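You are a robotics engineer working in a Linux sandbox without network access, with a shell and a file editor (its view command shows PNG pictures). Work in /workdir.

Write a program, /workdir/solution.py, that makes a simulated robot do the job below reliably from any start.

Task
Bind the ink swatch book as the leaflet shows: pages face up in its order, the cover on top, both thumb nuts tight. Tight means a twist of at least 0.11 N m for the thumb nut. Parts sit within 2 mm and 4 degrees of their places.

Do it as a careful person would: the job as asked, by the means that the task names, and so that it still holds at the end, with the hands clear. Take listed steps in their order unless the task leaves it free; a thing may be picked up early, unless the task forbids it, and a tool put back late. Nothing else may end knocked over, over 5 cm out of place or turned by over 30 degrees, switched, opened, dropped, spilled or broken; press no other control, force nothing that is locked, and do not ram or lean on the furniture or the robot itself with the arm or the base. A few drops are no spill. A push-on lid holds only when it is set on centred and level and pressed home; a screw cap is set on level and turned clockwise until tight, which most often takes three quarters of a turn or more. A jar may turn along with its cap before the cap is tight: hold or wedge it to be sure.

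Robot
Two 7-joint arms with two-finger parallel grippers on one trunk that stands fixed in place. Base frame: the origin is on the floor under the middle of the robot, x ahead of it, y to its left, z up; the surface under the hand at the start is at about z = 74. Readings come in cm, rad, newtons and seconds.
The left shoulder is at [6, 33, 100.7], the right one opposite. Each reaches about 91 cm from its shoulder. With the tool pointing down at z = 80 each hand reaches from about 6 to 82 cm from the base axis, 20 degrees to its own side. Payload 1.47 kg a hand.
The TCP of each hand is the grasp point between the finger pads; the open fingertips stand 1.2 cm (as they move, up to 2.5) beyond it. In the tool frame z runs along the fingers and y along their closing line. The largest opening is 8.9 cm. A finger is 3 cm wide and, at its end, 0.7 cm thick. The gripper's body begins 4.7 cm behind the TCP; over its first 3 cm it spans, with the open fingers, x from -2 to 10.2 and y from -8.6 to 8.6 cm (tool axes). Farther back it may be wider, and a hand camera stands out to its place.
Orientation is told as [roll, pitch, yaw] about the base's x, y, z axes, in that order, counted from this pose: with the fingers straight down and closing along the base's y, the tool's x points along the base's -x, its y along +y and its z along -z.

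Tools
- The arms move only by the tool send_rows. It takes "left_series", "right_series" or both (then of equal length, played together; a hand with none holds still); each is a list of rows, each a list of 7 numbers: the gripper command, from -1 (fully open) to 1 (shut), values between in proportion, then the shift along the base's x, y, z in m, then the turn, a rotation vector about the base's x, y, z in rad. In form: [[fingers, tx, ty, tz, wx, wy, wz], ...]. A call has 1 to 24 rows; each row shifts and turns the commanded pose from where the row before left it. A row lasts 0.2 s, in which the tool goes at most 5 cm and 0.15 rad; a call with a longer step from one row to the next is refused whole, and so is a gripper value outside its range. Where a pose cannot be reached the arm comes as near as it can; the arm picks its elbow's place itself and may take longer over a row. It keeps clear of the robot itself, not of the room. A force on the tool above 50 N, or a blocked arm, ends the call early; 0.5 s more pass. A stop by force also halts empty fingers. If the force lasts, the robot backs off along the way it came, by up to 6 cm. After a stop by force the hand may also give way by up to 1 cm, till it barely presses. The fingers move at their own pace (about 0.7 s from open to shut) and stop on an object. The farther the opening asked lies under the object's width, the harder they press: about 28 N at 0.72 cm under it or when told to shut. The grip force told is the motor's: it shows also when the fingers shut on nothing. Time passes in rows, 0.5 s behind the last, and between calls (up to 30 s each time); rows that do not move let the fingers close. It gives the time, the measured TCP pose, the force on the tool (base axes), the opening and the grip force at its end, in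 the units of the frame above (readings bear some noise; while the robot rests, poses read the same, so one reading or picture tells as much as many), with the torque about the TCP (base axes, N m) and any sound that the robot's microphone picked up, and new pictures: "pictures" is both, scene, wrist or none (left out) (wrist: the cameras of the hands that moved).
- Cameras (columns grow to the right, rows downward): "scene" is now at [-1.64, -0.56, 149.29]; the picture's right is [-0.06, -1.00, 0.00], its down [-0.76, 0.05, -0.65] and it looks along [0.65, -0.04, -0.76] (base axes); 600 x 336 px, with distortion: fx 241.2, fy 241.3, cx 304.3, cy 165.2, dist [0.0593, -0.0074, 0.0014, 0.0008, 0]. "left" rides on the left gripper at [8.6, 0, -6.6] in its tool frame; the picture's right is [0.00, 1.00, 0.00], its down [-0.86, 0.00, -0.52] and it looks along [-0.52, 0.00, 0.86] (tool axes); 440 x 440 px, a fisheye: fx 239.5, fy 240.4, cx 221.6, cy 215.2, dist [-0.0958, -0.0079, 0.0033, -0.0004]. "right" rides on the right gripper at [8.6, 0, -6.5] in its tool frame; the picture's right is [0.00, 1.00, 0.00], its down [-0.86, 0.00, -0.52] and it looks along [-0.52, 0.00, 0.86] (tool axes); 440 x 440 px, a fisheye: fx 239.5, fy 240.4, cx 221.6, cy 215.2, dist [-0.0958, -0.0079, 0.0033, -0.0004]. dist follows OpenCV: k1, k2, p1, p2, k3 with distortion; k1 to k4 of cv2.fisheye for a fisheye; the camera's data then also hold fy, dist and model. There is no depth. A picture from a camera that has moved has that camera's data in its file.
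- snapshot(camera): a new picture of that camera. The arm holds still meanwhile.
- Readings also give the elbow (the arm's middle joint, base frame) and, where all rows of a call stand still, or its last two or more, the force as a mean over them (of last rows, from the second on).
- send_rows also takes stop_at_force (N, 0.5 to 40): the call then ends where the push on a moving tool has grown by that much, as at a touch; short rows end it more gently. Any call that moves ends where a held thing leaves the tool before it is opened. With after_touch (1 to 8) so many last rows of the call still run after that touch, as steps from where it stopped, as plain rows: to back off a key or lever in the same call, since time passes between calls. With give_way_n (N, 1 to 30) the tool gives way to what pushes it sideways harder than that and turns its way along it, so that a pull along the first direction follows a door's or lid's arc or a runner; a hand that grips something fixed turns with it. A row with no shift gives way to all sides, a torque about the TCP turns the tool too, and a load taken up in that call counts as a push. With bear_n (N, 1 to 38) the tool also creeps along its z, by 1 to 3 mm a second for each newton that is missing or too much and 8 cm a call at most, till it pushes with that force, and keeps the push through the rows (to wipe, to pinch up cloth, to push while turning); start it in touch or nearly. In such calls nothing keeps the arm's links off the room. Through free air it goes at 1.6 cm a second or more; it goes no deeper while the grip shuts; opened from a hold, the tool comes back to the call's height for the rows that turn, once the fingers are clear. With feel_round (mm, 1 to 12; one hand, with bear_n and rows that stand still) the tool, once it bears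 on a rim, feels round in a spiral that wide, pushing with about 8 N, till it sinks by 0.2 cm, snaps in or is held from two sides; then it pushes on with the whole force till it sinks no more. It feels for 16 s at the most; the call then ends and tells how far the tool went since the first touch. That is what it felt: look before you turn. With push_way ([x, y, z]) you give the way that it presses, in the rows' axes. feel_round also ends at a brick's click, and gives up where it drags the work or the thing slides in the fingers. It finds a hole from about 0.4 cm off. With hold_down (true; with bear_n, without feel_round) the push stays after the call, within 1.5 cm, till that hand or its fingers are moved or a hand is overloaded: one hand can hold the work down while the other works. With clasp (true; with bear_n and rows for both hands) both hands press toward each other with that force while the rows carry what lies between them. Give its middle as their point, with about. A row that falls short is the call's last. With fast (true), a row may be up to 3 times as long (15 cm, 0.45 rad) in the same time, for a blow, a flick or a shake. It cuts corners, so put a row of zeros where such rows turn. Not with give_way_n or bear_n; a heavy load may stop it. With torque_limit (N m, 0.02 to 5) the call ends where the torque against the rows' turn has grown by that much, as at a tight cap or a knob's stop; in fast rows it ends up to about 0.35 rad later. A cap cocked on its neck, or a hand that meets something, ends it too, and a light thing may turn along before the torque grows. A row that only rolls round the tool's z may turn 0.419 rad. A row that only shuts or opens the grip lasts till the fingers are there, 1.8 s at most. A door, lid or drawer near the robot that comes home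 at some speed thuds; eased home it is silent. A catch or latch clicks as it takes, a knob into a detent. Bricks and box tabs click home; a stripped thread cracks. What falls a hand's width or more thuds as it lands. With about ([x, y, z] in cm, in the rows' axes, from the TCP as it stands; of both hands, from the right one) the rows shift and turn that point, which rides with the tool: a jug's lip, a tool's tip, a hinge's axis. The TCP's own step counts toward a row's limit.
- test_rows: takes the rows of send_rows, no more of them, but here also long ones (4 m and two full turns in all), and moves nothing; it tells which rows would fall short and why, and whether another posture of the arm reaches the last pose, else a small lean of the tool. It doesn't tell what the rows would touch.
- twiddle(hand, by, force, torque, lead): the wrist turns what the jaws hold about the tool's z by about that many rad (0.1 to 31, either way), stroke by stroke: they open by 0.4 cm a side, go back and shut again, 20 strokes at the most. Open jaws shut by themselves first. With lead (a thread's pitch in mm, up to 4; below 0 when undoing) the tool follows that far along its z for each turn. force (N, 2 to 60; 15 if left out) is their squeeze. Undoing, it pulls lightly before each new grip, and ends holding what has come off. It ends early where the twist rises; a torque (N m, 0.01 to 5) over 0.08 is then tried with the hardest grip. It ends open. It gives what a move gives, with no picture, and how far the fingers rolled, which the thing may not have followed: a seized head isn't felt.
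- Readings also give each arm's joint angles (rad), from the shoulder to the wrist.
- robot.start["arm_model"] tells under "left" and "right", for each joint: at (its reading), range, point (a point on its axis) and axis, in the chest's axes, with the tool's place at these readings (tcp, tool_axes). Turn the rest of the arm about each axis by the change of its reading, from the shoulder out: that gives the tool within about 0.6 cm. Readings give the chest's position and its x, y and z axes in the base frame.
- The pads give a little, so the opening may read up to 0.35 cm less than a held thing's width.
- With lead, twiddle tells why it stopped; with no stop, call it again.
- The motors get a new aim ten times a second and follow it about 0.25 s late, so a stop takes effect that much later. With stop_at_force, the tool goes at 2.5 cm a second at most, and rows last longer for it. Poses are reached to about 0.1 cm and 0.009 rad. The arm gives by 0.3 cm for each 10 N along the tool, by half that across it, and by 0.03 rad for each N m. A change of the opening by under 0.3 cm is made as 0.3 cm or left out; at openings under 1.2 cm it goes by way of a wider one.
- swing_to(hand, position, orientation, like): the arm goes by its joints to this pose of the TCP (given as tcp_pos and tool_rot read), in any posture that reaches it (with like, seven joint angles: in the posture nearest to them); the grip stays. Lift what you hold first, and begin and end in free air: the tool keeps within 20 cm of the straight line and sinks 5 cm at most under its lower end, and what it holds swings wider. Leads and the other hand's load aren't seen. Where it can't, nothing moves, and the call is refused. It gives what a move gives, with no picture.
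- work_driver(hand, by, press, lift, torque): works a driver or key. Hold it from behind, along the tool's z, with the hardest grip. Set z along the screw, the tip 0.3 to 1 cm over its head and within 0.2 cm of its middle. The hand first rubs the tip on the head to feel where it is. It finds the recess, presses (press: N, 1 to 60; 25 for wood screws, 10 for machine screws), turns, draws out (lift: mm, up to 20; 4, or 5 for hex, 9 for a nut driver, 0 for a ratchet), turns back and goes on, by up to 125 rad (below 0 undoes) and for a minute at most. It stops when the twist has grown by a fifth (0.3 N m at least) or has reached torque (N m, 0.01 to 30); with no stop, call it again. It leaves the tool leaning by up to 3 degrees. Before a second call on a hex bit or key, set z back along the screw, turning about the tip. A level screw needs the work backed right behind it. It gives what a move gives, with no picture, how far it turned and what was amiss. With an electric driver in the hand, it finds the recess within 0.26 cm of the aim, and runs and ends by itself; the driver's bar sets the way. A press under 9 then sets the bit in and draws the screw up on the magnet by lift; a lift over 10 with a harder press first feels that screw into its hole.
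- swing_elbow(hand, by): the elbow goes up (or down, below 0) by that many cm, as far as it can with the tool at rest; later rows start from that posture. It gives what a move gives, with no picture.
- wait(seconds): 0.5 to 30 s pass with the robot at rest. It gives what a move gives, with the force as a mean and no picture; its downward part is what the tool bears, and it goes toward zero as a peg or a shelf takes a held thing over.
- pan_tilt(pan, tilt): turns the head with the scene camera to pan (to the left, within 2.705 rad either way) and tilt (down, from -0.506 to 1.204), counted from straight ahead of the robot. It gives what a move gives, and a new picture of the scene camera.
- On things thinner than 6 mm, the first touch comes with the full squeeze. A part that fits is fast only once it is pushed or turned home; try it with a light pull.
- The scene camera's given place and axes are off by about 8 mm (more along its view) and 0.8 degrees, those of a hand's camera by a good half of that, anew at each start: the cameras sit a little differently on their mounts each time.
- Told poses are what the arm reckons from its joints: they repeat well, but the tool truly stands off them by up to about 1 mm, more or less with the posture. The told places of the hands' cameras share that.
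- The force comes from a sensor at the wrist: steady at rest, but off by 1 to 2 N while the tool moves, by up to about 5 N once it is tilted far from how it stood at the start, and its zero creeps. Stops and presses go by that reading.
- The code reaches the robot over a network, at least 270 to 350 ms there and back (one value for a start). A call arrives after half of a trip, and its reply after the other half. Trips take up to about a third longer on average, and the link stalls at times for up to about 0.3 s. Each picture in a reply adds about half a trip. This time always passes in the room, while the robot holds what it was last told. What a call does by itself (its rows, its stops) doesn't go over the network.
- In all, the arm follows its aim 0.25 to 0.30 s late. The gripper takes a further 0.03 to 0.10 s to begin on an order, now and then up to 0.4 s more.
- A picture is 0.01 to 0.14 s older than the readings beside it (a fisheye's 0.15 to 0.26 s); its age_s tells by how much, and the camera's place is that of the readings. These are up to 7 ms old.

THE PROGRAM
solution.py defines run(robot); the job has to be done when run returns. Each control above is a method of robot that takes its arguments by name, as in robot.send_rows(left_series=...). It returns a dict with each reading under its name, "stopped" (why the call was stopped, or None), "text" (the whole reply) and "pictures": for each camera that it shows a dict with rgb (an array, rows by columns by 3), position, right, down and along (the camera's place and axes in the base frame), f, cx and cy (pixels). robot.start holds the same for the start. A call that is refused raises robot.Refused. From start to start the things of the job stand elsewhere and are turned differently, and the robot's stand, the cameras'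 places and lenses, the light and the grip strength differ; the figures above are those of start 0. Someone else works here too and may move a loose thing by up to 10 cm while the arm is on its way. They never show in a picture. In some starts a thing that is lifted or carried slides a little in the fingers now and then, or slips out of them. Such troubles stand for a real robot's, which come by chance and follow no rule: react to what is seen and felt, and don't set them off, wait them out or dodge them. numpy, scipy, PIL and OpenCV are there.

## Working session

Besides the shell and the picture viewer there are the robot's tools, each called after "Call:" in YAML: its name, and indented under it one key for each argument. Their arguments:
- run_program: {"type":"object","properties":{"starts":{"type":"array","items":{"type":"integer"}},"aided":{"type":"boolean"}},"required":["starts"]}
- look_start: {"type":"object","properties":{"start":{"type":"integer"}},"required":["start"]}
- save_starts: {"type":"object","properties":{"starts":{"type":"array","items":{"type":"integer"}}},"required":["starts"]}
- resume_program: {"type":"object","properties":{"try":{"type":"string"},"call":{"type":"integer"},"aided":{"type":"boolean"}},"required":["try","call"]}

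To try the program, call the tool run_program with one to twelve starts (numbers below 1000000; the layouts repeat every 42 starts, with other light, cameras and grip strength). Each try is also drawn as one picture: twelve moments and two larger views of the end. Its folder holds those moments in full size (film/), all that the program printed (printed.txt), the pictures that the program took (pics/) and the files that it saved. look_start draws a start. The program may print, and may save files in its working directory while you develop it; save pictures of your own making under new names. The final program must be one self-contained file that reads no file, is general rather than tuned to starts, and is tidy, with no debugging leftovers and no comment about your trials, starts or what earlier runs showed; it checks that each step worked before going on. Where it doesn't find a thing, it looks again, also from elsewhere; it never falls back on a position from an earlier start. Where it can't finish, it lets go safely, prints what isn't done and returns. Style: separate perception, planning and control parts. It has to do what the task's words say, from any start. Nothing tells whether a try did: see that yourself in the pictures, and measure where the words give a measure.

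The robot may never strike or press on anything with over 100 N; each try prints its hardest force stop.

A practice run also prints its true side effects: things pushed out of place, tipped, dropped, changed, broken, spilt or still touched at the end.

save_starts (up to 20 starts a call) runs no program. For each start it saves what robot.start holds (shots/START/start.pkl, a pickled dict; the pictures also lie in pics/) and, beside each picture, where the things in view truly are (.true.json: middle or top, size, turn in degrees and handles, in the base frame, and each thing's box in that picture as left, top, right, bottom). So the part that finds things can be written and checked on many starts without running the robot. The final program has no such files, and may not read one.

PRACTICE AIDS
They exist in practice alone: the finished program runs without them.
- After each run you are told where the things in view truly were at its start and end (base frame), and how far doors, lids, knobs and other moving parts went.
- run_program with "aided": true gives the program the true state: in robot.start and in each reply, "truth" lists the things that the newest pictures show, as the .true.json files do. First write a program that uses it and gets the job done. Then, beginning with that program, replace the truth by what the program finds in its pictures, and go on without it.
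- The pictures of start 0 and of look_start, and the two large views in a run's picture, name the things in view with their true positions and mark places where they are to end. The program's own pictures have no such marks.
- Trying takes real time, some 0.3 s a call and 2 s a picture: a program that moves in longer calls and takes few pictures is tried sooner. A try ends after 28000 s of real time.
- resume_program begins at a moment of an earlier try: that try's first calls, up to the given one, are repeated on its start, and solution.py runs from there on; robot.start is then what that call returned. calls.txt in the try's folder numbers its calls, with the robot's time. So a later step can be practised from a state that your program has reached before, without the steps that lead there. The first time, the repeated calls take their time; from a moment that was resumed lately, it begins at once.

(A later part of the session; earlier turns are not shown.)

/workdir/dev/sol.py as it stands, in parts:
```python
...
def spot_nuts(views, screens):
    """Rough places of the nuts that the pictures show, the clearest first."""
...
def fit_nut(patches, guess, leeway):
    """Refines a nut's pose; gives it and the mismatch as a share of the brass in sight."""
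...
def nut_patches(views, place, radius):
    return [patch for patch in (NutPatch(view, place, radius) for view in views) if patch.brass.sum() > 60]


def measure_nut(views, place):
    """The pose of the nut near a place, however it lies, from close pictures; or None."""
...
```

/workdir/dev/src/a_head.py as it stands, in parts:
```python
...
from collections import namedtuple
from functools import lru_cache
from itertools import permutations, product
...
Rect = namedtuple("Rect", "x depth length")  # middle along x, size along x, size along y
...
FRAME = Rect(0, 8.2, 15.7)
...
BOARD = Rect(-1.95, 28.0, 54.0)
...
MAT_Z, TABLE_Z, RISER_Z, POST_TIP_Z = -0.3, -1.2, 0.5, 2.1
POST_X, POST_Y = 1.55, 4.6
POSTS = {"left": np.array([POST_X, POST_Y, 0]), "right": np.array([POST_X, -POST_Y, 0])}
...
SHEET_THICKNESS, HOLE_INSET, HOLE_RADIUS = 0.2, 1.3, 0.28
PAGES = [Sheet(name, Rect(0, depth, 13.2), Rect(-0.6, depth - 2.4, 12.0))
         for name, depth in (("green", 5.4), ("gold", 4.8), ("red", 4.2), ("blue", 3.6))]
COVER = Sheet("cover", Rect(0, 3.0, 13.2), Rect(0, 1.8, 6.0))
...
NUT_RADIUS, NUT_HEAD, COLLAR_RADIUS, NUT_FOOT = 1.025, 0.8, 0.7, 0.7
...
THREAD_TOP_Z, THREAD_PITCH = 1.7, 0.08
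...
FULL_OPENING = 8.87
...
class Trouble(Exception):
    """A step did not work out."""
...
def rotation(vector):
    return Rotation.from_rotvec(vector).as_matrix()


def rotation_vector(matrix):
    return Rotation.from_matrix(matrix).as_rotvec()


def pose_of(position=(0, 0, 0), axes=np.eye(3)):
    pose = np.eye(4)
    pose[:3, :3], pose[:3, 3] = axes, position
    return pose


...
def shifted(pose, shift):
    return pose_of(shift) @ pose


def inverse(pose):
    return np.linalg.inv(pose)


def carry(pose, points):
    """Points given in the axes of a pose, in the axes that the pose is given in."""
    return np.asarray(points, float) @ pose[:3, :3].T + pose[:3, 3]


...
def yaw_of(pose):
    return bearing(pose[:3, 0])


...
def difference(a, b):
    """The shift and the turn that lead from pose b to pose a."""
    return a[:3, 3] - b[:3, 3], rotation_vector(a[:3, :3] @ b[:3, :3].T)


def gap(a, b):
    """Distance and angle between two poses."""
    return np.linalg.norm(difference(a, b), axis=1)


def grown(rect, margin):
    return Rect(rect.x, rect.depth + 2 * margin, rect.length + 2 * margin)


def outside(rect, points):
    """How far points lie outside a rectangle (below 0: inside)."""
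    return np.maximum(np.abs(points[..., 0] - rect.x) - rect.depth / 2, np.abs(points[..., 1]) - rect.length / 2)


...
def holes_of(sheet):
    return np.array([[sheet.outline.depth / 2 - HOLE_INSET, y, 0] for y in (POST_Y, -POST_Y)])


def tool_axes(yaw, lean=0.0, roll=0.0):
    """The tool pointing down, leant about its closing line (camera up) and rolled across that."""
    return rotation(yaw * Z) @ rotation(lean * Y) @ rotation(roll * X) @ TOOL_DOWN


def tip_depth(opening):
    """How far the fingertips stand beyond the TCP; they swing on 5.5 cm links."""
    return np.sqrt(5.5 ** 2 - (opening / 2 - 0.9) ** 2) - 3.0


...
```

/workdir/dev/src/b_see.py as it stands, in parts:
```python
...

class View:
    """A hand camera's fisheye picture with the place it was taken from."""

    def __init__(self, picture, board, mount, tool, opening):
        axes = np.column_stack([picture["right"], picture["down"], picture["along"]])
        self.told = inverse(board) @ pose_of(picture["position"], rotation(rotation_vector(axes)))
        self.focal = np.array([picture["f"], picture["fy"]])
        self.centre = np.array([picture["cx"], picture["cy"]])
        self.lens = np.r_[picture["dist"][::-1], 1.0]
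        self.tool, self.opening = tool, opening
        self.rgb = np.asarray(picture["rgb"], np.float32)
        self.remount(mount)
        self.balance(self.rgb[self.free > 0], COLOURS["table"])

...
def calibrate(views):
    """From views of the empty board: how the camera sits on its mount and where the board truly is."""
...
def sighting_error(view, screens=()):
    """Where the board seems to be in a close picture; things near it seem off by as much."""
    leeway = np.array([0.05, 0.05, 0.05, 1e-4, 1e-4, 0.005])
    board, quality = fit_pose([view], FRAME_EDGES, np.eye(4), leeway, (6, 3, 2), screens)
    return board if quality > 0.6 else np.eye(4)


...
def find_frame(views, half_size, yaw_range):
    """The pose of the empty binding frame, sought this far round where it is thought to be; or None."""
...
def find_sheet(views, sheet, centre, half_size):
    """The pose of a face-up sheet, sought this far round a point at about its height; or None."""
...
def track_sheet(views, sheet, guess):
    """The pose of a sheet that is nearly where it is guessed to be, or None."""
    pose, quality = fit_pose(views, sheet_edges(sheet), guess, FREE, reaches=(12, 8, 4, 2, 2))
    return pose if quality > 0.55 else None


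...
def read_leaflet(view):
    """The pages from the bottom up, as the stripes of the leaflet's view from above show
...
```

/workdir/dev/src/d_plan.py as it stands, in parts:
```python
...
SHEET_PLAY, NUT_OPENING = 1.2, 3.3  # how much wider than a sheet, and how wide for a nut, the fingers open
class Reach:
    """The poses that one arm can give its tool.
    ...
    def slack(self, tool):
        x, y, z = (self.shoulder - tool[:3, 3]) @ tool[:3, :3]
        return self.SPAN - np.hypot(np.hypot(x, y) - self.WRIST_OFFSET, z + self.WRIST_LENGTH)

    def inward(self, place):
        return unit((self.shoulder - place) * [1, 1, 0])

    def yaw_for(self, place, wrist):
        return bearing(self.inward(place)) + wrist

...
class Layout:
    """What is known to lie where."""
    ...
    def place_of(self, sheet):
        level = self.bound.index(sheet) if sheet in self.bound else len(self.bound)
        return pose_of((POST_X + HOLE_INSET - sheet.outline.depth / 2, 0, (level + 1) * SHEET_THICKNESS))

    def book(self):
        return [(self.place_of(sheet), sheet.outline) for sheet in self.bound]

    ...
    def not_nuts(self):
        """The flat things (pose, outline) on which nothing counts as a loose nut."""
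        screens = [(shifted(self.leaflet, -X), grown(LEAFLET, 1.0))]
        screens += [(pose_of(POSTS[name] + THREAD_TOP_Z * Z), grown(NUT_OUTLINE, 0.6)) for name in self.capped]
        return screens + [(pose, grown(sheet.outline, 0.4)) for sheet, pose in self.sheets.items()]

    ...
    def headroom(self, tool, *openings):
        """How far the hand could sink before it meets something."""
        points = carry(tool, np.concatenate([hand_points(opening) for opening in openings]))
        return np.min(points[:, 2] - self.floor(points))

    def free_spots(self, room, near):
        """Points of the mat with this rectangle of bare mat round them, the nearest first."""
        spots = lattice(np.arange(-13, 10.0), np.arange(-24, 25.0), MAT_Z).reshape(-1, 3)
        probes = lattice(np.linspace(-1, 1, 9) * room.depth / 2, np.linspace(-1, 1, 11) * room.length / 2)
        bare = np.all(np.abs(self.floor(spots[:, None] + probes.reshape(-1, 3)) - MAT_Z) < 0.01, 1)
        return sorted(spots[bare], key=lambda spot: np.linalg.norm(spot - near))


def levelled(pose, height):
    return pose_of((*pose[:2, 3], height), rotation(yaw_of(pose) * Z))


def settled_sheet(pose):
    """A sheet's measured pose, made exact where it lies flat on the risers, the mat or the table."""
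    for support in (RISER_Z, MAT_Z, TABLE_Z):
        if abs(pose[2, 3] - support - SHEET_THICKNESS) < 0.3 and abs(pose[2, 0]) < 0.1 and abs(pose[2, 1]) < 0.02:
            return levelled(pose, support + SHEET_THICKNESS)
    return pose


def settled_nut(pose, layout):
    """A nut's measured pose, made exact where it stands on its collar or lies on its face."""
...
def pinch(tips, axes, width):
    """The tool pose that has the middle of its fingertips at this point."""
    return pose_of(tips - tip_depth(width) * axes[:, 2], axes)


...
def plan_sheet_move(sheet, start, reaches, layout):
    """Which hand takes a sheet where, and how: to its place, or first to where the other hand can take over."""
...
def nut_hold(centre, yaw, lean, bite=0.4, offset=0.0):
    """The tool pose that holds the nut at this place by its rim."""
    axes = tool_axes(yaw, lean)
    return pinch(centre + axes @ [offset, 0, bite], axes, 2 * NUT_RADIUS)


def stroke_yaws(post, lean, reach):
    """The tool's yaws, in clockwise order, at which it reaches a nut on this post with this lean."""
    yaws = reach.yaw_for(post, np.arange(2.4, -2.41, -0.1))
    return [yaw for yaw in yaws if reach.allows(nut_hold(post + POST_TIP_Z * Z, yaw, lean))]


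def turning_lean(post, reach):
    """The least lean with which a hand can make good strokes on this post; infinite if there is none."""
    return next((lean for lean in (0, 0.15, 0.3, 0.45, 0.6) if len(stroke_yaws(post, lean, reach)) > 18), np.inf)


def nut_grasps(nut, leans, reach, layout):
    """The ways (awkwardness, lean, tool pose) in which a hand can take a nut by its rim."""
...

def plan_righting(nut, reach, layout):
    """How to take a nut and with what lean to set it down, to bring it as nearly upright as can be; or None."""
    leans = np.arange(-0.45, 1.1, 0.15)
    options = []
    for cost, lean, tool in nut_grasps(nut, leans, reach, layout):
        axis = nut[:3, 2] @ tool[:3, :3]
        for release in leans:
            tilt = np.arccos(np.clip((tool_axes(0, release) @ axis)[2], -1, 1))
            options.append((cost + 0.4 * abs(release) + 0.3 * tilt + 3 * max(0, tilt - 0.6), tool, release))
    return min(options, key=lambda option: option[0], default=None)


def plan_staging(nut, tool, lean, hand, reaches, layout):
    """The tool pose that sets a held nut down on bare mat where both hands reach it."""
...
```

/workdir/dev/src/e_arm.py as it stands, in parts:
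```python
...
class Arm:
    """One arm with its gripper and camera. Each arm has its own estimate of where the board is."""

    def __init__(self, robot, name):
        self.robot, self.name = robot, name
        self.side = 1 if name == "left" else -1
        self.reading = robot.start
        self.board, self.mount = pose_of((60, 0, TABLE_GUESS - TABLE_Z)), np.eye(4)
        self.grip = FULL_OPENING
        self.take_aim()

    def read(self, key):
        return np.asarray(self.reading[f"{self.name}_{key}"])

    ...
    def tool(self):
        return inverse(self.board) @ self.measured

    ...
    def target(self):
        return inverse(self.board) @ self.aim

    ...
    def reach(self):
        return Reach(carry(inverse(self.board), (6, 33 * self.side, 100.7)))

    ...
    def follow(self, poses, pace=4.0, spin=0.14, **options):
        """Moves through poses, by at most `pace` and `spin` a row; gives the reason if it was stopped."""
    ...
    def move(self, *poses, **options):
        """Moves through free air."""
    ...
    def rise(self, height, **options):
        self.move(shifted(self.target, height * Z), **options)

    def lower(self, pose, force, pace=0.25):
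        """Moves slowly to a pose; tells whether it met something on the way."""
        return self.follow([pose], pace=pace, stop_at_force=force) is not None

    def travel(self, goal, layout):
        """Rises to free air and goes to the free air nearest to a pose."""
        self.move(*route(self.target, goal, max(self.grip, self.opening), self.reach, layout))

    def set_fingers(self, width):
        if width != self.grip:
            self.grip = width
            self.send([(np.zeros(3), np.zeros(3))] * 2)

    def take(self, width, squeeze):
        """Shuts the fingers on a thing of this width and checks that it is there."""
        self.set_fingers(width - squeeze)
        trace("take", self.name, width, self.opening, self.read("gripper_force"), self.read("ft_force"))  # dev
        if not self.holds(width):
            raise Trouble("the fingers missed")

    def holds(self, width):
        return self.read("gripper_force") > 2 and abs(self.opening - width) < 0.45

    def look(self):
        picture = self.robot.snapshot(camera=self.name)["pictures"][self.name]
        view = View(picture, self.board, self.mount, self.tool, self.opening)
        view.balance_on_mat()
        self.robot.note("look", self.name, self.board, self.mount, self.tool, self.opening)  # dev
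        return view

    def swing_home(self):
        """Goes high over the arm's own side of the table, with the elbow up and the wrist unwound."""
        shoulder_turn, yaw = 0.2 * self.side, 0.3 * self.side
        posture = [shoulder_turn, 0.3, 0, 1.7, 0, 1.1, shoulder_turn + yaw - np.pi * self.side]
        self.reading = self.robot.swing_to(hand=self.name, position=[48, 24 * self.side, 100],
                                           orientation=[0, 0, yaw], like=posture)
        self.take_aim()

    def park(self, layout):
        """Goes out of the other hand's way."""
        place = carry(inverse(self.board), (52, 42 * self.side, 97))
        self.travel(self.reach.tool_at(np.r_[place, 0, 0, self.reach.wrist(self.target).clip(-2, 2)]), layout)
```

```bash
cd /workdir/dev
python3 - <<'E'
p='src/e_arm.py'; s=open(p).read()
s=s.replace('''        shoulder_turn, yaw = 0.2 * self.side, 0.3 * self.side
        posture = [shoulder_turn, 0.3, 0, 1.7, 0, 1.1, shoulder_turn + yaw - np.pi * self.side]
        self.reading = self.robot.swing_to(hand=self.name, position=[48, 24 * self.side, 100],
                                           orientation=[0, 0, yaw], like=posture)
''','''        self.reading = self.robot.swing_to(hand=self.name, position=[48, 24 * self.side, 100],
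                                           orientation=[0, 0, 0.4 * self.side], like=self.HOME_POSTURE)
''')
s=s.replace('''where the board is."""

''','''where the board is."""

    HOME_POSTURE = [0.2, 0.3, 0, 1.7, 0, 1.1, -2.55]

''')
open(p,'w').write(s)
p='src/c_nut.py'; s=open(p).read()
s+='''

def track_nut(views, guess, leeway):
    """Where a nut is that can only have shifted from a guess, this freely along its axes; or None."""
    patches = nut_patches(views, guess[:3, 3], 1.9)
    if not patches:
        return None
    pose, mismatch = fit_nut(patches, guess, np.r_[leeway, 0, 0, 0])
    trace("track_nut", pose[:3, 3] - guess[:3, 3], mismatch)  # dev
    return pose[:3, 3] if mismatch < 0.5 else None
'''
open(p,'w').write(s)
E
cat > src/f_job.py <<'E'


# =============================================================================
# The job
# =============================================================================

ATTEMPTS = 10
SHEET_SQUEEZE, NUT_SQUEEZE, SPIN_SQUEEZE = 0.45, 0.75, 0.3  # how far under a thing's width the fingers are sent
TIGHT = 0.16  # N m, with a margin over what counts as tight


class Bench:
    """Both arms and what they know of the table."""

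    def __init__(self, robot):
        self.robot = robot
        self.arms = {name: Arm(robot, name) for name in ("left", "right")}
        self.at_work = set(self.arms)
        self.layout = Layout()

    @property
    def reaches(self):
        return {name: arm.reach for name, arm in self.arms.items()}

    def use(self, hand):
        """One arm, with the other out of its way."""
        for other in self.at_work - {hand}:
            self.arms[other].park(self.layout)
        self.at_work = {hand}
        return self.arms[hand]

    def hands_near(self, place):
        return sorted(self.arms, key=lambda hand: np.linalg.norm(self.arms[hand].reach.shoulder - place))

    def look_from(self, arm, place, wrist, lean=0.0):
        """A picture with the tool as near a place as may be; a wrist angle above 0 turns the camera inward."""
        place = np.asarray(place, float)
        arm.travel(pose_of(place, tool_axes(arm.reach.yaw_for(place, -arm.side * wrist), lean)), self.layout)
        return arm.look()

    def recover(self, trouble):
        """Lets go and frees the hands after a step has failed."""
        trace("trouble", trouble)  # dev
        for arm in (self.arms[hand] for hand in self.at_work):
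            if arm.grip < arm.opening - 0.1:
                arm.lower(shifted(arm.target, -self.layout.headroom(arm.target, arm.opening) * Z), 4, pace=0.4)
                arm.set_fingers(arm.opening + 1)
            arm.follow([shifted(arm.target, 4 * Z)], pace=1)
            if isinstance(trouble, Stuck):
                arm.follow([shifted(arm.target, 8 * Z + 4 * arm.reach.inward(arm.target[:3, 3]))], pace=2)
                arm.swing_home()
            arm.set_fingers(FULL_OPENING)

    def persist(self, step, *arguments):
        """Repeats a step till it gives a result."""
        reason = "it would not go"
        for _ in range(ATTEMPTS):
            try:
                result = step(*arguments)
                if result:
                    return result
            except Trouble as trouble:
                reason = trouble
                self.recover(trouble)
        raise Trouble(reason)

    def withdraw(self):
        for arm in self.arms.values():
            arm.park(self.layout)
            arm.set_fingers(FULL_OPENING)
        return True

    # ---- Getting to know the table

    def get_bearings(self):
        for arm in self.arms.values():
            arm.swing_home()
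        self.find_board()
        for hand in self.arms:
            self.persist(self.calibrate_camera, hand)
            self.survey([hand])
            self.persist(self.feel_height, hand)

    def find_board(self):
        """Finds the binding frame from high above, from one place after another."""
        for (x, y), arm in product(((48, 24), (58, 14), (42, 12), (58, 36)), self.arms.values()):
            arm.move(inverse(arm.board) @ pose_of((x, y * arm.side, 100), tool_axes(0.4 * arm.side)))
            frame = find_frame([arm.look()], (30, 45), 1.5)
            if frame is not None:
                board = arm.board @ levelled(frame, 0.0)
                for each in self.arms.values():
                    each.board = board
                return
        raise Trouble("the binding board is not in sight")

    def calibrate_camera(self, hand):
        arm = self.use(hand)
        stances = ((2.3, 0), (1.2, -0.35), (1.2, 0.5), (0, 0), (-1.2, 0.3), (-2.0, 0))
        arm.mount, board = calibrate([self.look_from(arm, (0, 0, 8), wrist, lean) for wrist, lean in stances])
        arm.board = arm.board @ board
        trace("calibrated", hand, arm.board[:3, 3], yaw_of(arm.board), arm.mount[:3, 3])  # dev
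        return True

    def feel_height(self, hand):
        """Corrects the heights that a camera tells by a light touch on the mat."""
        arm = self.use(hand)
        arm.set_fingers(2.0)
        touches = (pinch(spot, tool_axes(arm.reach.yaw_for(spot, -1.2 * arm.side)), arm.opening)
                   for spot in self.layout.free_spots(Rect(0, 6.0, 6.0), -4 * X))
        touch = next((pose for pose in touches if arm.reach.slack(pose) > 1), None)
        if touch is None:
            raise Trouble("there is no bare mat to touch")
        arm.travel(touch, self.layout)
        if arm.lower(shifted(touch, 0.7 * Z), 4, pace=0.5) or not arm.lower(shifted(touch, -0.8 * Z), 3, pace=0.07):
            raise Trouble("the mat is not at the height that the pictures tell")
        error = pose_of((arm.tool[2, 3] - touch[2, 3]) * Z)
        camera = inverse(arm.board) @ camera_pose(self.robot.snapshot(camera=hand)["pictures"][hand])
        arm.board, arm.mount = arm.board @ error, inverse(camera) @ error @ camera @ arm.mount
        trace("felt", hand, error[2, 3], arm.board[2, 3], arm.read("ft_force"))  # dev
        arm.rise(3)
        arm.set_fingers(FULL_OPENING)
        return True

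    def overviews(self, hand):
        arm = self.use(hand)
        arm.set_fingers(FULL_OPENING)
        return [self.look_from(arm, (x, y * arm.side, 17), wrist)
                for x, y, wrist in ((4, 18, 1.6), (-10, 20, 1.2), (-12, 4, 0.6))]

    def survey(self, hands):
        """Notes the loose sheets and nuts on these hands' sides of the table."""
        for hand in hands:
            views, layout = self.overviews(hand), self.layout
            side = self.arms[hand].side
            for sheet in (sheet for sheet in PAGES + [COVER] if sheet not in layout.bound):
                pose = find_sheet(views, sheet, (BOARD.x, 15 * side, RISER_Z), (26, 26))
                if pose is not None:
                    self.note_sheet(sheet, pose)
            seen = [place for place in spot_nuts(views, layout.not_nuts()) if place[1] * side > -3]
            layout.nuts = seen + [place for place in layout.nuts if place[1] * side < 0
                                  and all(np.linalg.norm(place - other) > 2 for other in seen)]
            trace("survey", hand, {s.name: p[:3, 3] for s, p in layout.sheets.items()}, layout.nuts)  # dev

    def note_sheet(self, sheet, pose):
        pose = self.layout.sheets[sheet] = settled_sheet(pose)
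        if abs(pose[2, 3] - RISER_Z - SHEET_THICKNESS) < 0.5 and outside(FRAME, pose[:3, 3]) > 3:
            self.layout.risers.setdefault(sheet, levelled(pose, RISER_Z))
        return pose

    def read_order(self):
        """The pages from the bottom up, as the leaflet shows them."""
        for (y, lean), hand in product(((0, -0.6), (-10, -0.6), (-18, -0.5), (6, -0.4)), ("right", "left")):
            reading = read_leaflet(self.look_from(self.use(hand), (-4, y, 19), 2.4, lean))
            if reading:
                order, self.layout.leaflet = reading
                return order
        raise Trouble("the leaflet cannot be read")


class SheetWork:
    """Puts one sheet onto the posts."""

    def __init__(self, bench, sheet):
        self.bench, self.layout, self.sheet = bench, bench.layout, sheet
        self.width = sheet.outline.depth
        self.place = self.layout.place_of(sheet)

    def attempt(self):
        """Brings the sheet one move nearer to its place; tells whether it is there."""
        pose = self.locate()
        if not self.threaded(pose):
            hand, hold, goal = plan_sheet_move(self.sheet, pose, self.bench.reaches, self.layout.without(self.sheet))
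            trace("plan", self.sheet.name, hand, pose[:3, 3], hold[:3, 3], hold[:3, 2], goal[:3, 3])  # dev
            arm = self.bench.use(hand)
            hold = self.pick(arm, pose, hold)
            pose = self.lay(arm, hold, goal)
        if self.threaded(pose) and not self.seated(pose):
            self.press_down()
        elif self.threaded(pose):
            del self.layout.sheets[self.sheet]
            self.layout.bound.append(self.sheet)
        return self.sheet in self.layout.bound

    def threaded(self, pose):
        holes = carry(pose, holes_of(self.sheet))
        misses = (holes - list(POSTS.values()))[:, :2]
        return np.linalg.norm(misses, axis=1).max() < 0.22 and holes[:, 2].max() < POST_TIP_Z - 0.1

    def seated(self, pose):
        return np.all(carry(pose, holes_of(self.sheet))[:, 2] < self.place[2, 3] + 0.25)

    def sighting(self, view, guess):
        """The sheet's pose as a close picture shows it against the binding frame, or None."""
        pose = track_sheet([view], self.sheet, guess)
        if pose is None or outside(FRAME, pose[:3, 3]) > 0:
            return pose
        error = sighting_error(view, [(pose, grown(self.sheet.outline, 0.2))])
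        trace("sighting", (inverse(error) @ pose)[:3, 3], difference(inverse(error) @ pose, guess), error[:3, 3])  # dev
        return inverse(error) @ pose

    def locate(self):
        """The sheet's pose from close by; if it has gone from where it was, the table is searched."""
        if self.sheet not in self.layout.sheets:
            self.bench.survey(self.bench.arms)
        last = self.layout.sheets.pop(self.sheet, None)
        if last is not None:
            arm = self.bench.use(self.bench.hands_near(last[:3, 3])[0])
            arm.set_fingers(FULL_OPENING)
            view = self.bench.look_from(arm, (*last[:2, 3], 10), 1.2)
            for height in (min(last[2, 3], 1.0), MAT_Z, 1.6):
                pose = find_sheet([view], self.sheet, (*last[:2, 3], height), (13, 13))
                pose = pose if pose is None else self.sighting(view, pose)
                if pose is not None:
                    return self.note(pose)
        raise Trouble(f"the {self.sheet.name} sheet is not in sight")

    def note(self, pose):
        noted = self.bench.note_sheet(self.sheet, pose)
        return pose if self.threaded(pose) else noted

    def pick(self, arm, pose, hold):
        """Takes the sheet by its long edges; gives the tool's pose in the sheet's axes."""
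        arm.travel(pose @ hold, self.layout)
        arm.set_fingers(self.width + SHEET_PLAY)
        arm.move(shifted(pose @ hold, 2 * Z))
        latest = self.sighting(arm.look(), pose)
        if latest is None or np.any(gap(latest, pose) > (0.7, 0.2)):
            raise Trouble(f"the {self.sheet.name} sheet has moved")
        pose = self.note(latest)
        arm.move(shifted(pose @ hold, 1.3 * Z))
        if arm.lower(pose @ hold, 7) and arm.tool[2, 3] > (pose @ hold)[2, 3] + 0.2:
            raise Trouble("the fingers met something on the way down")
        arm.take(self.width, SHEET_SQUEEZE)
        return inverse(pose) @ arm.tool

    def held(self, arm, hold):
        """The pose of the sheet in the fingers."""
        self.layout.sheets[self.sheet] = levelled(arm.tool @ inverse(hold), 0.0)
        pose = self.sighting(arm.look(), arm.tool @ inverse(hold)) if arm.holds(self.width) else None
        if pose is None:
            raise Trouble(f"the {self.sheet.name} sheet has slipped")
        return pose

    def lay(self, arm, hold, goal):
        """Carries the sheet to a pose, lets go and gives the pose that it is then seen in."""
        around = self.layout.without(self.sheet)
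        over = levelled(goal, POST_TIP_Z + 0.7)
        arm.rise(1.5, pace=0.8)
        arm.travel(over @ hold, around)
        for _ in range(6):
            arm.move(over @ hold, pace=1)
            pose = self.held(arm, hold)
            hold, former = inverse(pose) @ arm.tool, hold
            if np.any(gap(hold, former) > (0.3, 0.1)):
                continue
            hold = inverse(flattened(pose)) @ arm.tool
            down = shifted(goal @ hold, max(0.0, 0.1 - around.headroom(goal @ hold, self.width)) * Z)
            arm.move(over @ hold)
            arm.lower(down, 5, pace=0.15)
            pose = self.held(arm, hold)
            if self.threaded(pose) or not self.threaded(goal):
                break
            arm.rise(2, pace=0.5)
            hold = inverse(self.held(arm, hold)) @ arm.tool
        else:
            raise Trouble(f"the {self.sheet.name} sheet does not go onto the posts")
        arm.set_fingers(self.width + SHEET_PLAY)
        arm.rise(3, pace=1)
        arm.set_fingers(FULL_OPENING)
        pose = self.sighting(arm.look(), goal)
        if pose is None:
            raise Trouble(f"the {self.sheet.name} sheet is not where it was laid")
        return self.note(pose)

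    def press_down(self):
        """Pushes a sheet that hangs on the posts down between them."""
        arm = self.bench.use(self.bench.hands_near(POST_X * X)[0])
        spot = np.array([POST_X, 0, self.place[2, 3]])
        push = pinch(spot, tool_axes(arm.reach.yaw_for(spot, 0), min(0.6, turning_lean(POST_X * X, arm.reach))), 2.0)
        arm.travel(push, self.layout)
        arm.set_fingers(2.0)
        arm.lower(shifted(push, -0.3 * Z), 4, pace=0.15)
        arm.rise(3)


class NutWork:
    """Puts a thumb nut onto one post and tightens it."""

    def __init__(self, bench, name):
        self.bench, self.layout, self.name = bench, bench.layout, name
        self.post = POSTS[name]
        self.seat = len(self.layout.bound) * SHEET_THICKNESS + NUT_FOOT
        self.height = THREAD_TOP_Z + NUT_FOOT  # of the nut's middle
        self.hand = min(bench.hands_near(self.post), key=lambda hand: turning_lean(self.post, bench.reaches[hand]))

    def attempt(self):
        """Brings a nut one step nearer to being tight on the post; tells whether it is."""
        if self.name not in self.layout.capped:
            self.fetch()
        return self.name in self.layout.capped and self.screw_down()

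    def locate(self):
        """The pose of a loose nut from close by; it is no longer listed in the layout."""
        if not self.layout.nuts:
            self.bench.survey(self.bench.arms)
        if not self.layout.nuts:
            raise Trouble("no loose nut is in sight")
        self.layout.nuts.sort(key=lambda place: place[1] * np.sign(self.post[1]))
        place = self.layout.nuts.pop()
        arm = self.bench.use(self.bench.hands_near(place)[0])
        arm.set_fingers(FULL_OPENING)
        views = []
        for _ in range(7):
            view = self.bench.look_from(arm, (*place[:2], 4.6), (-1.6, 0.2, 2.0)[len(views)])
            spots = [spot for spot in spot_nuts([view], self.layout.not_nuts()) if np.linalg.norm(spot - place) < 13
                     and all(np.linalg.norm(spot - other) > 2 for other in self.layout.nuts)]
            if not spots:
                break
            spot = min(spots, key=lambda spot: np.linalg.norm(spot - place))
            place, views = (place, views + [view]) if np.linalg.norm(spot - place) < 2.5 else (spot, [])
            if len(views) == 3:
                pose = measure_nut(views, place)
                if pose is not None:
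                    trace("nut", pose[:3, 3], pose[:3, 2])  # dev
                    return settled_nut(pose, self.layout)
                place, views = spot, []
        raise Trouble("a nut is not where it was seen")

    def fetch(self):
        """Sets a nut on the post, or else stands it upright where it can be taken there."""
        nut = self.locate()
        hand = self.bench.hands_near(nut[:3, 3])[0]
        for carrier in dict.fromkeys((hand, self.hand)):
            grasp = plan_nut_to_post(nut, self.post, self.bench.reaches[carrier], self.layout)
            if grasp:
                arm = self.bench.use(carrier)
                return self.set_on_post(arm, self.pick(arm, nut, grasp[2]), grasp[1])
        righting = plan_righting(nut, self.bench.reaches[hand], self.layout)
        if righting is None:
            raise Trouble("a nut lies where the fingers cannot take it")
        arm, (_, tool, lean) = self.bench.use(hand), righting
        goal = plan_staging(nut, tool, lean, hand, self.bench.reaches, self.layout)
        trace("stage", hand, tool[:3, 2], lean, goal[:3, 3])  # dev
        held = self.pick(arm, nut, tool)
        arm.travel(goal, self.layout)
        arm.move(shifted(goal, 1.2 * Z), pace=1.5)
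        arm.lower(goal, 4, pace=0.15)
        arm.set_fingers(NUT_OPENING)
        arm.rise(3, pace=1)
        self.layout.nuts.append(carry(goal, held) * [1, 1, 0])

    def pick(self, arm, nut, tool):
        """Takes and lifts the nut; gives its middle in tool axes."""
        arm.travel(tool, self.layout)
        arm.set_fingers(NUT_OPENING)
        arm.move(shifted(tool, 2.2 * Z))
        seen = track_nut([arm.look()], nut, (1, 1, abs(nut[2, 2]) < 0.99))
        if seen is None or np.linalg.norm((seen - nut[:3, 3])[:2]) > 0.6:
            self.layout.nuts.append(nut[:3, 3] * [1, 1, 0])
            raise Trouble("the nut has moved")
        if arm.lower(tool, 4) and arm.tool[2, 3] > tool[2, 3] + 0.3:
            raise Trouble("the fingers met something on the way down")
        arm.take(2 * NUT_RADIUS, NUT_SQUEEZE)
        held = carry(inverse(arm.tool), nut[:3, 3])
        track_nut([arm.look()], nut, (1, 1, 0))  # dev
        arm.rise(2, pace=0.8)
        return held

    def set_on_post(self, arm, held, lean):
        """Lowers the held nut onto the post's tip and gives it its first turn."""
        yaws = stroke_yaws(self.post, lean, arm.reach)
        yaws = yaws[max(0, len(yaws) // 2 - 12):][:25]

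        def holding(height, yaw, aside=0.0):
            axes = tool_axes(yaw, lean)
            return pose_of(self.post + height * Z - axes @ (held + aside * X), axes)

        over = POST_TIP_Z + NUT_FOOT + 0.5
        arm.travel(holding(over, yaws[0]), self.layout)
        for aside in (0, 0.15, -0.15):
            arm.move(holding(over, yaws[0], aside), pace=1)
            seen = track_nut([arm.look()], pose_of(carry(arm.tool, held)), (1, 1, 0))
            if seen is None or not arm.holds(2 * NUT_RADIUS):
                raise Trouble("the nut has slipped")
            held = held * [1, 0, 1]
            arm.move(holding(over - 0.2, yaws[0], aside))
            arm.lower(holding(self.height - 0.5, yaws[0], aside), 3, pace=0.08)
            height = carry(arm.tool, held)[2]
            trace("set on", aside, held, height, arm.read("ft_force"))  # dev
            if abs(height - self.height) < 0.25:
                break
        else:
            raise Trouble("the nut does not go onto the post")
        arm.follow([holding(height - (yaws[0] - yaw) * THREAD_PITCH / (2 * np.pi), yaw) for yaw in yaws[1:]])
        trace("first turn", arm.read("ft_force"), arm.twist)  # dev
        arm.set_fingers(NUT_OPENING)
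        self.layout.capped.append(self.name)

    def screw_down(self):
        """Runs the nut down the post stroke by stroke and tightens it; tells whether it is tight on the cover."""
        arm = self.bench.use(self.hand)
        lean = turning_lean(self.post, arm.reach)
        yaws = stroke_yaws(self.post, lean, arm.reach)
        yaws, spin = (yaws[::4], 0.41) if lean == 0 else (yaws, 0.14)

        def around(yaw, sunk=0.0):
            return nut_hold(self.post + (self.height - sunk) * Z, yaw, lean, bite=0.25)

        arm.travel(around(yaws[0]), self.layout)
        arm.set_fingers(NUT_OPENING)
        if arm.lower(around(yaws[0]), 4):
            raise Trouble("the fingers met something on the way down")
        lead = (yaws[0] - yaws[-1]) * THREAD_PITCH / (2 * np.pi)
        for _ in range(int(1.5 / lead)):
            arm.take(2 * NUT_RADIUS, SPIN_SQUEEZE)
            sinking = np.linspace(0, lead, len(yaws))
            stopped = arm.follow([around(*step) for step in zip(yaws, sinking)][1:], spin=spin, torque_limit=0.05)
            trace("stroke", arm.tool[:3, 3], arm.read("ft_force"), arm.twist, arm.read("gripper_force"))  # dev
            if stopped:
                raise SystemExit  # dev
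            self.height = max(self.seat, self.height - lead)
            arm.set_fingers(NUT_OPENING)
            arm.move(*[around(yaw) for yaw in yaws[::-1]], spin=spin)
        return False


def run(robot):
    bench = Bench(robot)
    undone = [f"the {sheet.name} sheet is not on the posts" for sheet in PAGES + [COVER]]
    undone += [f"the {name} nut is not tight" for name in POSTS]
    try:
        bench.get_bearings()
        for sheet in bench.persist(bench.read_order) + [COVER]:
            bench.persist(SheetWork(bench, sheet).attempt)
            undone.remove(f"the {sheet.name} sheet is not on the posts")
        checkpoint(bench)  # dev
        for name in POSTS:
            bench.persist(NutWork(bench, name).attempt)
            undone.remove(f"the {name} nut is not tight")
    except Trouble as trouble:
        print(f"Stopped, as {trouble}. Not done: {'; '.join(undone)}.")
    bench.withdraw()
E
python3 - <<'E'
p='src/d_plan.py'; s=open(p).read()
s=s.replace('''    def book(self):''','''    def without(self, sheet):
        rest = copy(self)
        rest.sheets = {other: pose for other, pose in self.sheets.items() if other != sheet}
        return rest

    def book(self):''')
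s=s.replace('''def settled_sheet(pose):''','''def flattened(pose):
    """A sheet's measured pose without a slight slope across its width, which pictures tell poorly."""
    slope = pose[2, 0] if abs(pose[2, 0]) < 0.1 else 0.0
    return pose @ pose_of(axes=rotation(slope * Y))


def settled_sheet(pose):''')
s=s.replace('''def plan_righting(nut''','''def plan_nut_to_post(nut, post, reach, layout):
    """The handiest grasp with which a hand takes an upright nut and starts it on a post; or None."""
    lean = turning_lean(post, reach)
    if nut[2, 2] < 0.999 or lean > 0.6:
        return None
    grasps = [grasp for grasp in nut_grasps(nut, [lean], reach, layout) if grasp[0] < 0.29 + 0.5 * lean]
    return min(grasps, key=lambda grasp: grasp[0], default=None)


def plan_righting(nut''')
open(p,'w').write(s)
p='src/a_head.py'; s=open(p).read()
s=s.replace("from functools","from copy import copy\nfrom functools")
open(p,'w').write(s)
p='src/b_see.py'; s=open(p).read()
s=s.replace('''class View:''','''def camera_pose(picture):
    """The told pose of a picture's camera in the base frame."""
    axes = np.column_stack([picture["right"], picture["down"], picture["along"]])
    return pose_of(picture["position"], rotation(rotation_vector(axes)))


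class View:''')
s=s.replace('''        axes = np.column_stack([picture["right"], picture["down"], picture["along"]])
        self.told = inverse(board) @ pose_of(picture["position"], rotation(rotation_vector(axes)))''','''        self.told = inverse(board) @ camera_pose(picture)''')
open(p,'w').write(s)
E
cat > rec.py <<'E'


# ---- development only: recording proxy
import pickle as _pk, traceback as _tb
np.set_printoptions(precision=3, suppress=True, linewidth=250, legacy='1.25')
class _Rec:
    def __init__(s, robot):
        s._r = robot; s.start = robot.start; s.Refused = robot.Refused; s.log = [('start', {}, robot.start)]; s.notes = []; s.t = 0
    def __getattr__(s, name):
        def call(**kw):
            try: o = getattr(s._r, name)(**kw)
            except s.Refused as e:
                s.log.append((name, kw, {'refused': str(e)})); trace('REFUSED', e); raise
            s.t = o.get('time_s', s.t)
            s.log.append((name, kw, o)); return o
        return call
    def note(s, *a): s.notes.append((len(s.log) - 1,) + a)
    def save(s): _pk.dump((s.log, s.notes), open('log.pkl', 'wb'))
_R = None
def trace(*a):
    if _R is None: return
    with open('trace.txt', 'a') as f:
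        print(len(_R.log) - 1, '%.0f' % _R.t, *[round(float(v), 3) if isinstance(v, float) else str(v).replace('array', '') for v in a], file=f)
def checkpoint(bench):
    L = bench.layout
    trace('CHECKPOINT')
    _pk.dump(dict(call=len(_R.log) - 1, arms={n: dict(board=a.board, mount=a.mount, grip=a.grip, aim=a.aim) for n, a in bench.arms.items()}, at_work=bench.at_work, leaflet=L.leaflet, nuts=L.nuts, capped=L.capped, risers={s.name: p for s, p in L.risers.items()}), open('state%d.pkl' % (len(_R.log) - 1), 'wb'))
_run = run
def run(robot):
    global _R
    _R = _Rec(robot)
    try: _run(_R)
    except BaseException: trace(_tb.format_exc()[-700:]); print('EXC')
    finally: _R.save()
E
cat > build.sh <<'E'
#!/bin/bash
# build.sh: sol.py (dev, with recorder) ; build.sh dev -> solution.py with recorder ; build.sh final -> clean solution.py
cd /workdir/dev; cat src/[a-z]_*.py rec.py > sol.py
[ "$1" = dev ] && cp sol.py ../solution.py
[ "$1" = final ] && cat src/[a-z]_*.py | grep -v '# dev$' > ../solution.py
exit 0
E
./build.sh dev
cat > tplan.py <<'E'
from sol import *
import time
REL={'green':(5.6,-18),'gold':(-9.6,-18),'blue':(-1.5,-18),'red':(6.2,18),'cover':(-1.2,18)}
for bx,by in [(61.5,-9.5),(61.5,10.5),(66.5,-9.5),(66.5,-4.5),(66.5,.5),(66.5,10.5),(71.5,-9.5),(71.5,.5),(71.5,10.5)]:
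    F=np.array([bx+1.95,by,75.2]); R={h:Reach(np.array([6,33*s,100.7])-F) for h,s in (('left',1),('right',-1))}
    L=Layout()
    for sh in PAGES+[COVER]:
        L.sheets[sh]=pose_of((REL[sh.name][0]-1.95,REL[sh.name][1],.7)); L.risers[sh]=shifted(L.sheets[sh],-.2*Z)
    print(bx,by,[[turning_lean(p,r) for r in R.values()] for p in POSTS.values()],end=' ')
    t=time.time()
    for sh in PAGES+[COVER]:
        try:
            h,hold,g=plan_sheet_move(sh,L.sheets[sh],R,L.without(sh))
            tip=carry(hold,[0,0,tip_depth(sh.outline.depth)])
            print('|',sh.name[:2],h[0],'%.1f %.2f'%(tip[1],tip[2]),hold[:2,2].round(2),int(np.sign(hold[1,0])),'relay%s'%g[:2,3] if g[2,3]<0 else '',end='')
        except Trouble as e: print('|',sh.name,'NONE',end='')
        del L.sheets[sh]; L.bound.append(sh)
    print(' %.1fs'%(time.time()-t))
E
python3 tplan.py
```

```text
61.5 -9.5 [[0, 0], [0.3, 0]] | gr r 0.0 -0.65 [0. 0.] 1 | go r 0.0 -0.65 [0. 0.] 1 | re l 3.0 -0.65 [-0.  0.] -1 | bl r 0.0 -0.65 [0. 0.] 1 | co r 0.0 -0.65 [0. 0.] 1  0.1s
61.5 10.5 [[0, 0.45], [0, 0]] | gr r -3.0 -0.65 [0. 0.] 1 | go l 0.0 -0.65 [-0.  0.] -1 | re l 0.0 -0.65 [-0.  0.] -1 | bl l 0.0 -0.65 [-0.  0.] -1 | co l 0.0 -0.65 [-0.  0.] -1  0.1s
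66.5 -9.5 [[0.3, 0], [inf, 0]] | gr r 0.0 -0.65 [0. 0.] 1 | go r 0.0 -0.65 [0. 0.] 1 | re l 3.0 -0.55 [-0.  -0.3] -1 | bl r 0.0 -0.65 [0. 0.] 1 | co r -3.0 -0.65 [0. 0.] 1  0.2s
66.5 -4.5 [[0.15, 0.15], [0.45, 0]] | gr r 0.0 -0.65 [0. 0.] 1 | go r 0.0 -0.65 [0. 0.] 1 | re l 3.0 -0.65 [-0.  -0.1] -1 | bl r 0.0 -0.65 [0. 0.] 1 | co l 1.5 -0.65 [-0.  -0.2] -1  0.1s
66.5 0.5 [[0, 0.3], [0.3, 0]] | gr r 0.0 -0.65 [0. 0.] 1 | go r -1.5 -0.65 [0. 0.] 1 | re l 0.0 -0.65 [-0.  0.] -1 | bl r -1.5 -0.65 [0. 0.] 1 | co l 1.5 -0.65 [-0.  0.] -1  0.1s
66.5 10.5 [[0, inf], [0, 0.3]] | gr r -3.0 -0.55 [-0.   0.3] 1 | go l 0.0 -0.65 [-0.  0.] -1 | re l 0.0 -0.65 [-0.  0.] -1 | bl l 1.5 -0.65 [-0.  0.] -1 | co l 0.0 -0.65 [-0.  0.] -1  0.2s
71.5 -9.5 [[0.6, 0.3], [inf, 0.15]] | gr r -3.0 -0.65 [0. 0.] 1 | go r -3.0 -0.65 [0. 0.] 1 | re l 3.0 -0.52 [ 0.12 -0.1 ] -1 relay[-10.   9.]| bl r -1.5 -0.65 [0.  0.1] 1 | co r -1.5 -0.46 [-0.    0.39] 1  0.5s
71.5 0.5 [[0.3, 0.6], [0.6, 0.3]] | gr r -3.0 -0.52 [0.04 0.2 ] 1 | go l 3.0 -0.53 [ 0.04 -0.2 ] -1 | re l 1.5 -0.45 [ 0.04 -0.3 ] -1 | bl r -3.0 -0.46 [0.04 0.3 ] 1 | co l 3.0 -0.47 [ 0.04 -0.3 ] -1  0.3s
71.5 10.5 [[0.15, inf], [0.3, 0.6]] | gr r -3.0 -0.49 [0.08 0.2 ] 1 relay[-10.  -3.]| go l 1.5 -0.65 [-0.  0.] -1 | re l 0.0 -0.65 [ 0.04 -0.  ] -1 | bl l 1.5 -0.55 [-0.  -0.3] -1 | co l 1.5 -0.65 [ 0.04 -0.  ] -1  0.5s
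```

Call:
run_program:
  starts: [0,2,41]
  aided: true

```text
start 0: the program ran to its end; ended at 412 s after 195 calls; force stops 0; side effects: none; picture: runs/009_start0/film.png
truly, at the start (base frame, cm): green swatch page middle [67.1, -22.5, 75.8], turned -90.0 degrees; gold swatch page middle [51.9, -22.5, 75.8], turned -90.0 degrees; red swatch page middle [67.7, 13.5, 75.8], turned -90.0 degrees; blue swatch page middle [60.0, -22.5, 75.8], turned -90.0 degrees; swatch book cover middle [60.3, 13.5, 75.8], turned -90.0 degrees; thumb nut middle [51.5, 2.6, 75.4], turned -101.0 degrees; thumb nut middle [50.4, -11.3, 75.4], turned 143.0 degrees; binding board middle [61.5, -4.5, 74.8], turned -90.0 degrees; binding plate middle [63.5, -4.5, 76.1], turned -90.0 degrees
truly, at the end (base frame, cm): green swatch page middle [63.6, -4.5, 75.3], turned -90.0 degrees; gold swatch page middle [63.9, -4.5, 75.6], turned -90.0 degrees; red swatch page middle [64.2, -4.5, 75.8], turned -90.0 degrees; blue swatch page middle [64.5, -4.5, 76.0], turned -90.0 degrees; swatch book cover middle [60.3, 13.5, 75.8], turned -90.0 degrees; thumb nut middle [51.5, 2.6, 75.4], turned -101.0 degrees; thumb nut middle [50.4, -11.3, 75.4], turned 143.0 degrees; binding board middle [61.5, -4.5, 74.8], turned -90.0 degrees; binding plate middle [63.4, -4.5, 76.1], turned -90.0 degrees
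Stopped, as neither hand can take the cover sheet. Not done: the cover sheet is not on the posts; the left nut is not tight; the right nut is not tight.

start 2: the program ran to its end; ended at 606 s after 300 calls; force stops 0; side effects: none; picture: runs/009_start2/film.png
truly, at the start (base frame, cm): green swatch page middle [67.1, -17.5, 75.8], turned -90.0 degrees; gold swatch page middle [51.9, -17.5, 75.8], turned -90.0 degrees; red swatch page middle [67.7, 18.5, 75.8], turned -90.0 degrees; blue swatch page middle [60.0, -17.5, 75.8], turned -90.0 degrees; swatch book cover middle [60.3, 18.5, 75.8], turned -90.0 degrees; thumb nut middle [49.6, 19.1, 75.4], turned 166.0 degrees; thumb nut middle [46.6, 8.1, 75.0], turned -92.0 degrees; binding board middle [61.5, 0.5, 74.8], turned -90.0 degrees; binding plate middle [63.4, 0.5, 76.1], turned -90.0 degrees
truly, at the end (base frame, cm): green swatch page middle [63.6, 0.6, 75.3], turned -90.0 degrees; gold swatch page middle [63.9, 0.6, 75.6], turned -90.0 degrees; red swatch page middle [64.2, 0.5, 75.8], turned -90.0 degrees; blue swatch page middle [64.5, 0.6, 76.0], turned -90.0 degrees; swatch book cover middle [60.3, 18.5, 75.8], turned -90.0 degrees; thumb nut middle [49.6, 19.1, 75.4], turned 166.0 degrees; thumb nut middle [46.6, 8.1, 75.0], turned -92.0 degrees
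Stopped, as the cover sheet is not in sight. Not done: the cover sheet is not on the posts; the left nut is not tight; the right nut is not tight.

start 41: the program ran to its end; ended at 375 s after 219 calls; force stops 0; side effects: none; picture: runs/009_start41/film.png
truly, at the start (base frame, cm): green swatch page middle [77.1, -27.5, 75.8], turned -90.0 degrees; gold swatch page middle [61.9, -27.5, 75.8], turned -90.0 degrees; red swatch page middle [77.7, 8.5, 75.8], turned -90.0 degrees; blue swatch page middle [70.0, -27.5, 75.8], turned -90.0 degrees; swatch book cover middle [70.3, 8.5, 75.8], turned -90.0 degrees; thumb nut middle [67.8, -4.3, 75.4], turned -78.0 degrees; thumb nut middle [59.6, -1.2, 75.4], turned -13.0 degrees; binding board middle [71.5, -9.5, 74.8], turned -90.0 degrees; binding plate middle [73.5, -9.5, 76.1], turned -90.0 degrees
truly, at the end (base frame, cm): green swatch page middle [73.6, -9.5, 75.3], turned -90.0 degrees; gold swatch page middle [73.9, -9.5, 75.6], turned -90.0 degrees; red swatch page middle [62.7, -0.5, 75.0], turned -89.0 degrees; blue swatch page middle [70.0, -27.5, 75.8], turned -90.0 degrees; swatch book cover middle [70.3, 8.5, 75.8], turned -90.0 degrees; thumb nut middle [67.8, -4.3, 75.4], turned -78.0 degrees; thumb nut middle [59.5, -1.2, 75.4], turned -13.0 degrees; binding board middle [71.5, -9.5, 74.8], turned -90.0 degrees; binding plate middle [73.5, -9.5, 76.1], turned -90.0 degrees
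Stopped, as the fingers met something on the way down. Not done: the red sheet is not on the posts; the blue sheet is not on the posts; the cover sheet is not on the posts; the left nut is not tight; the right nut is not tight.
```

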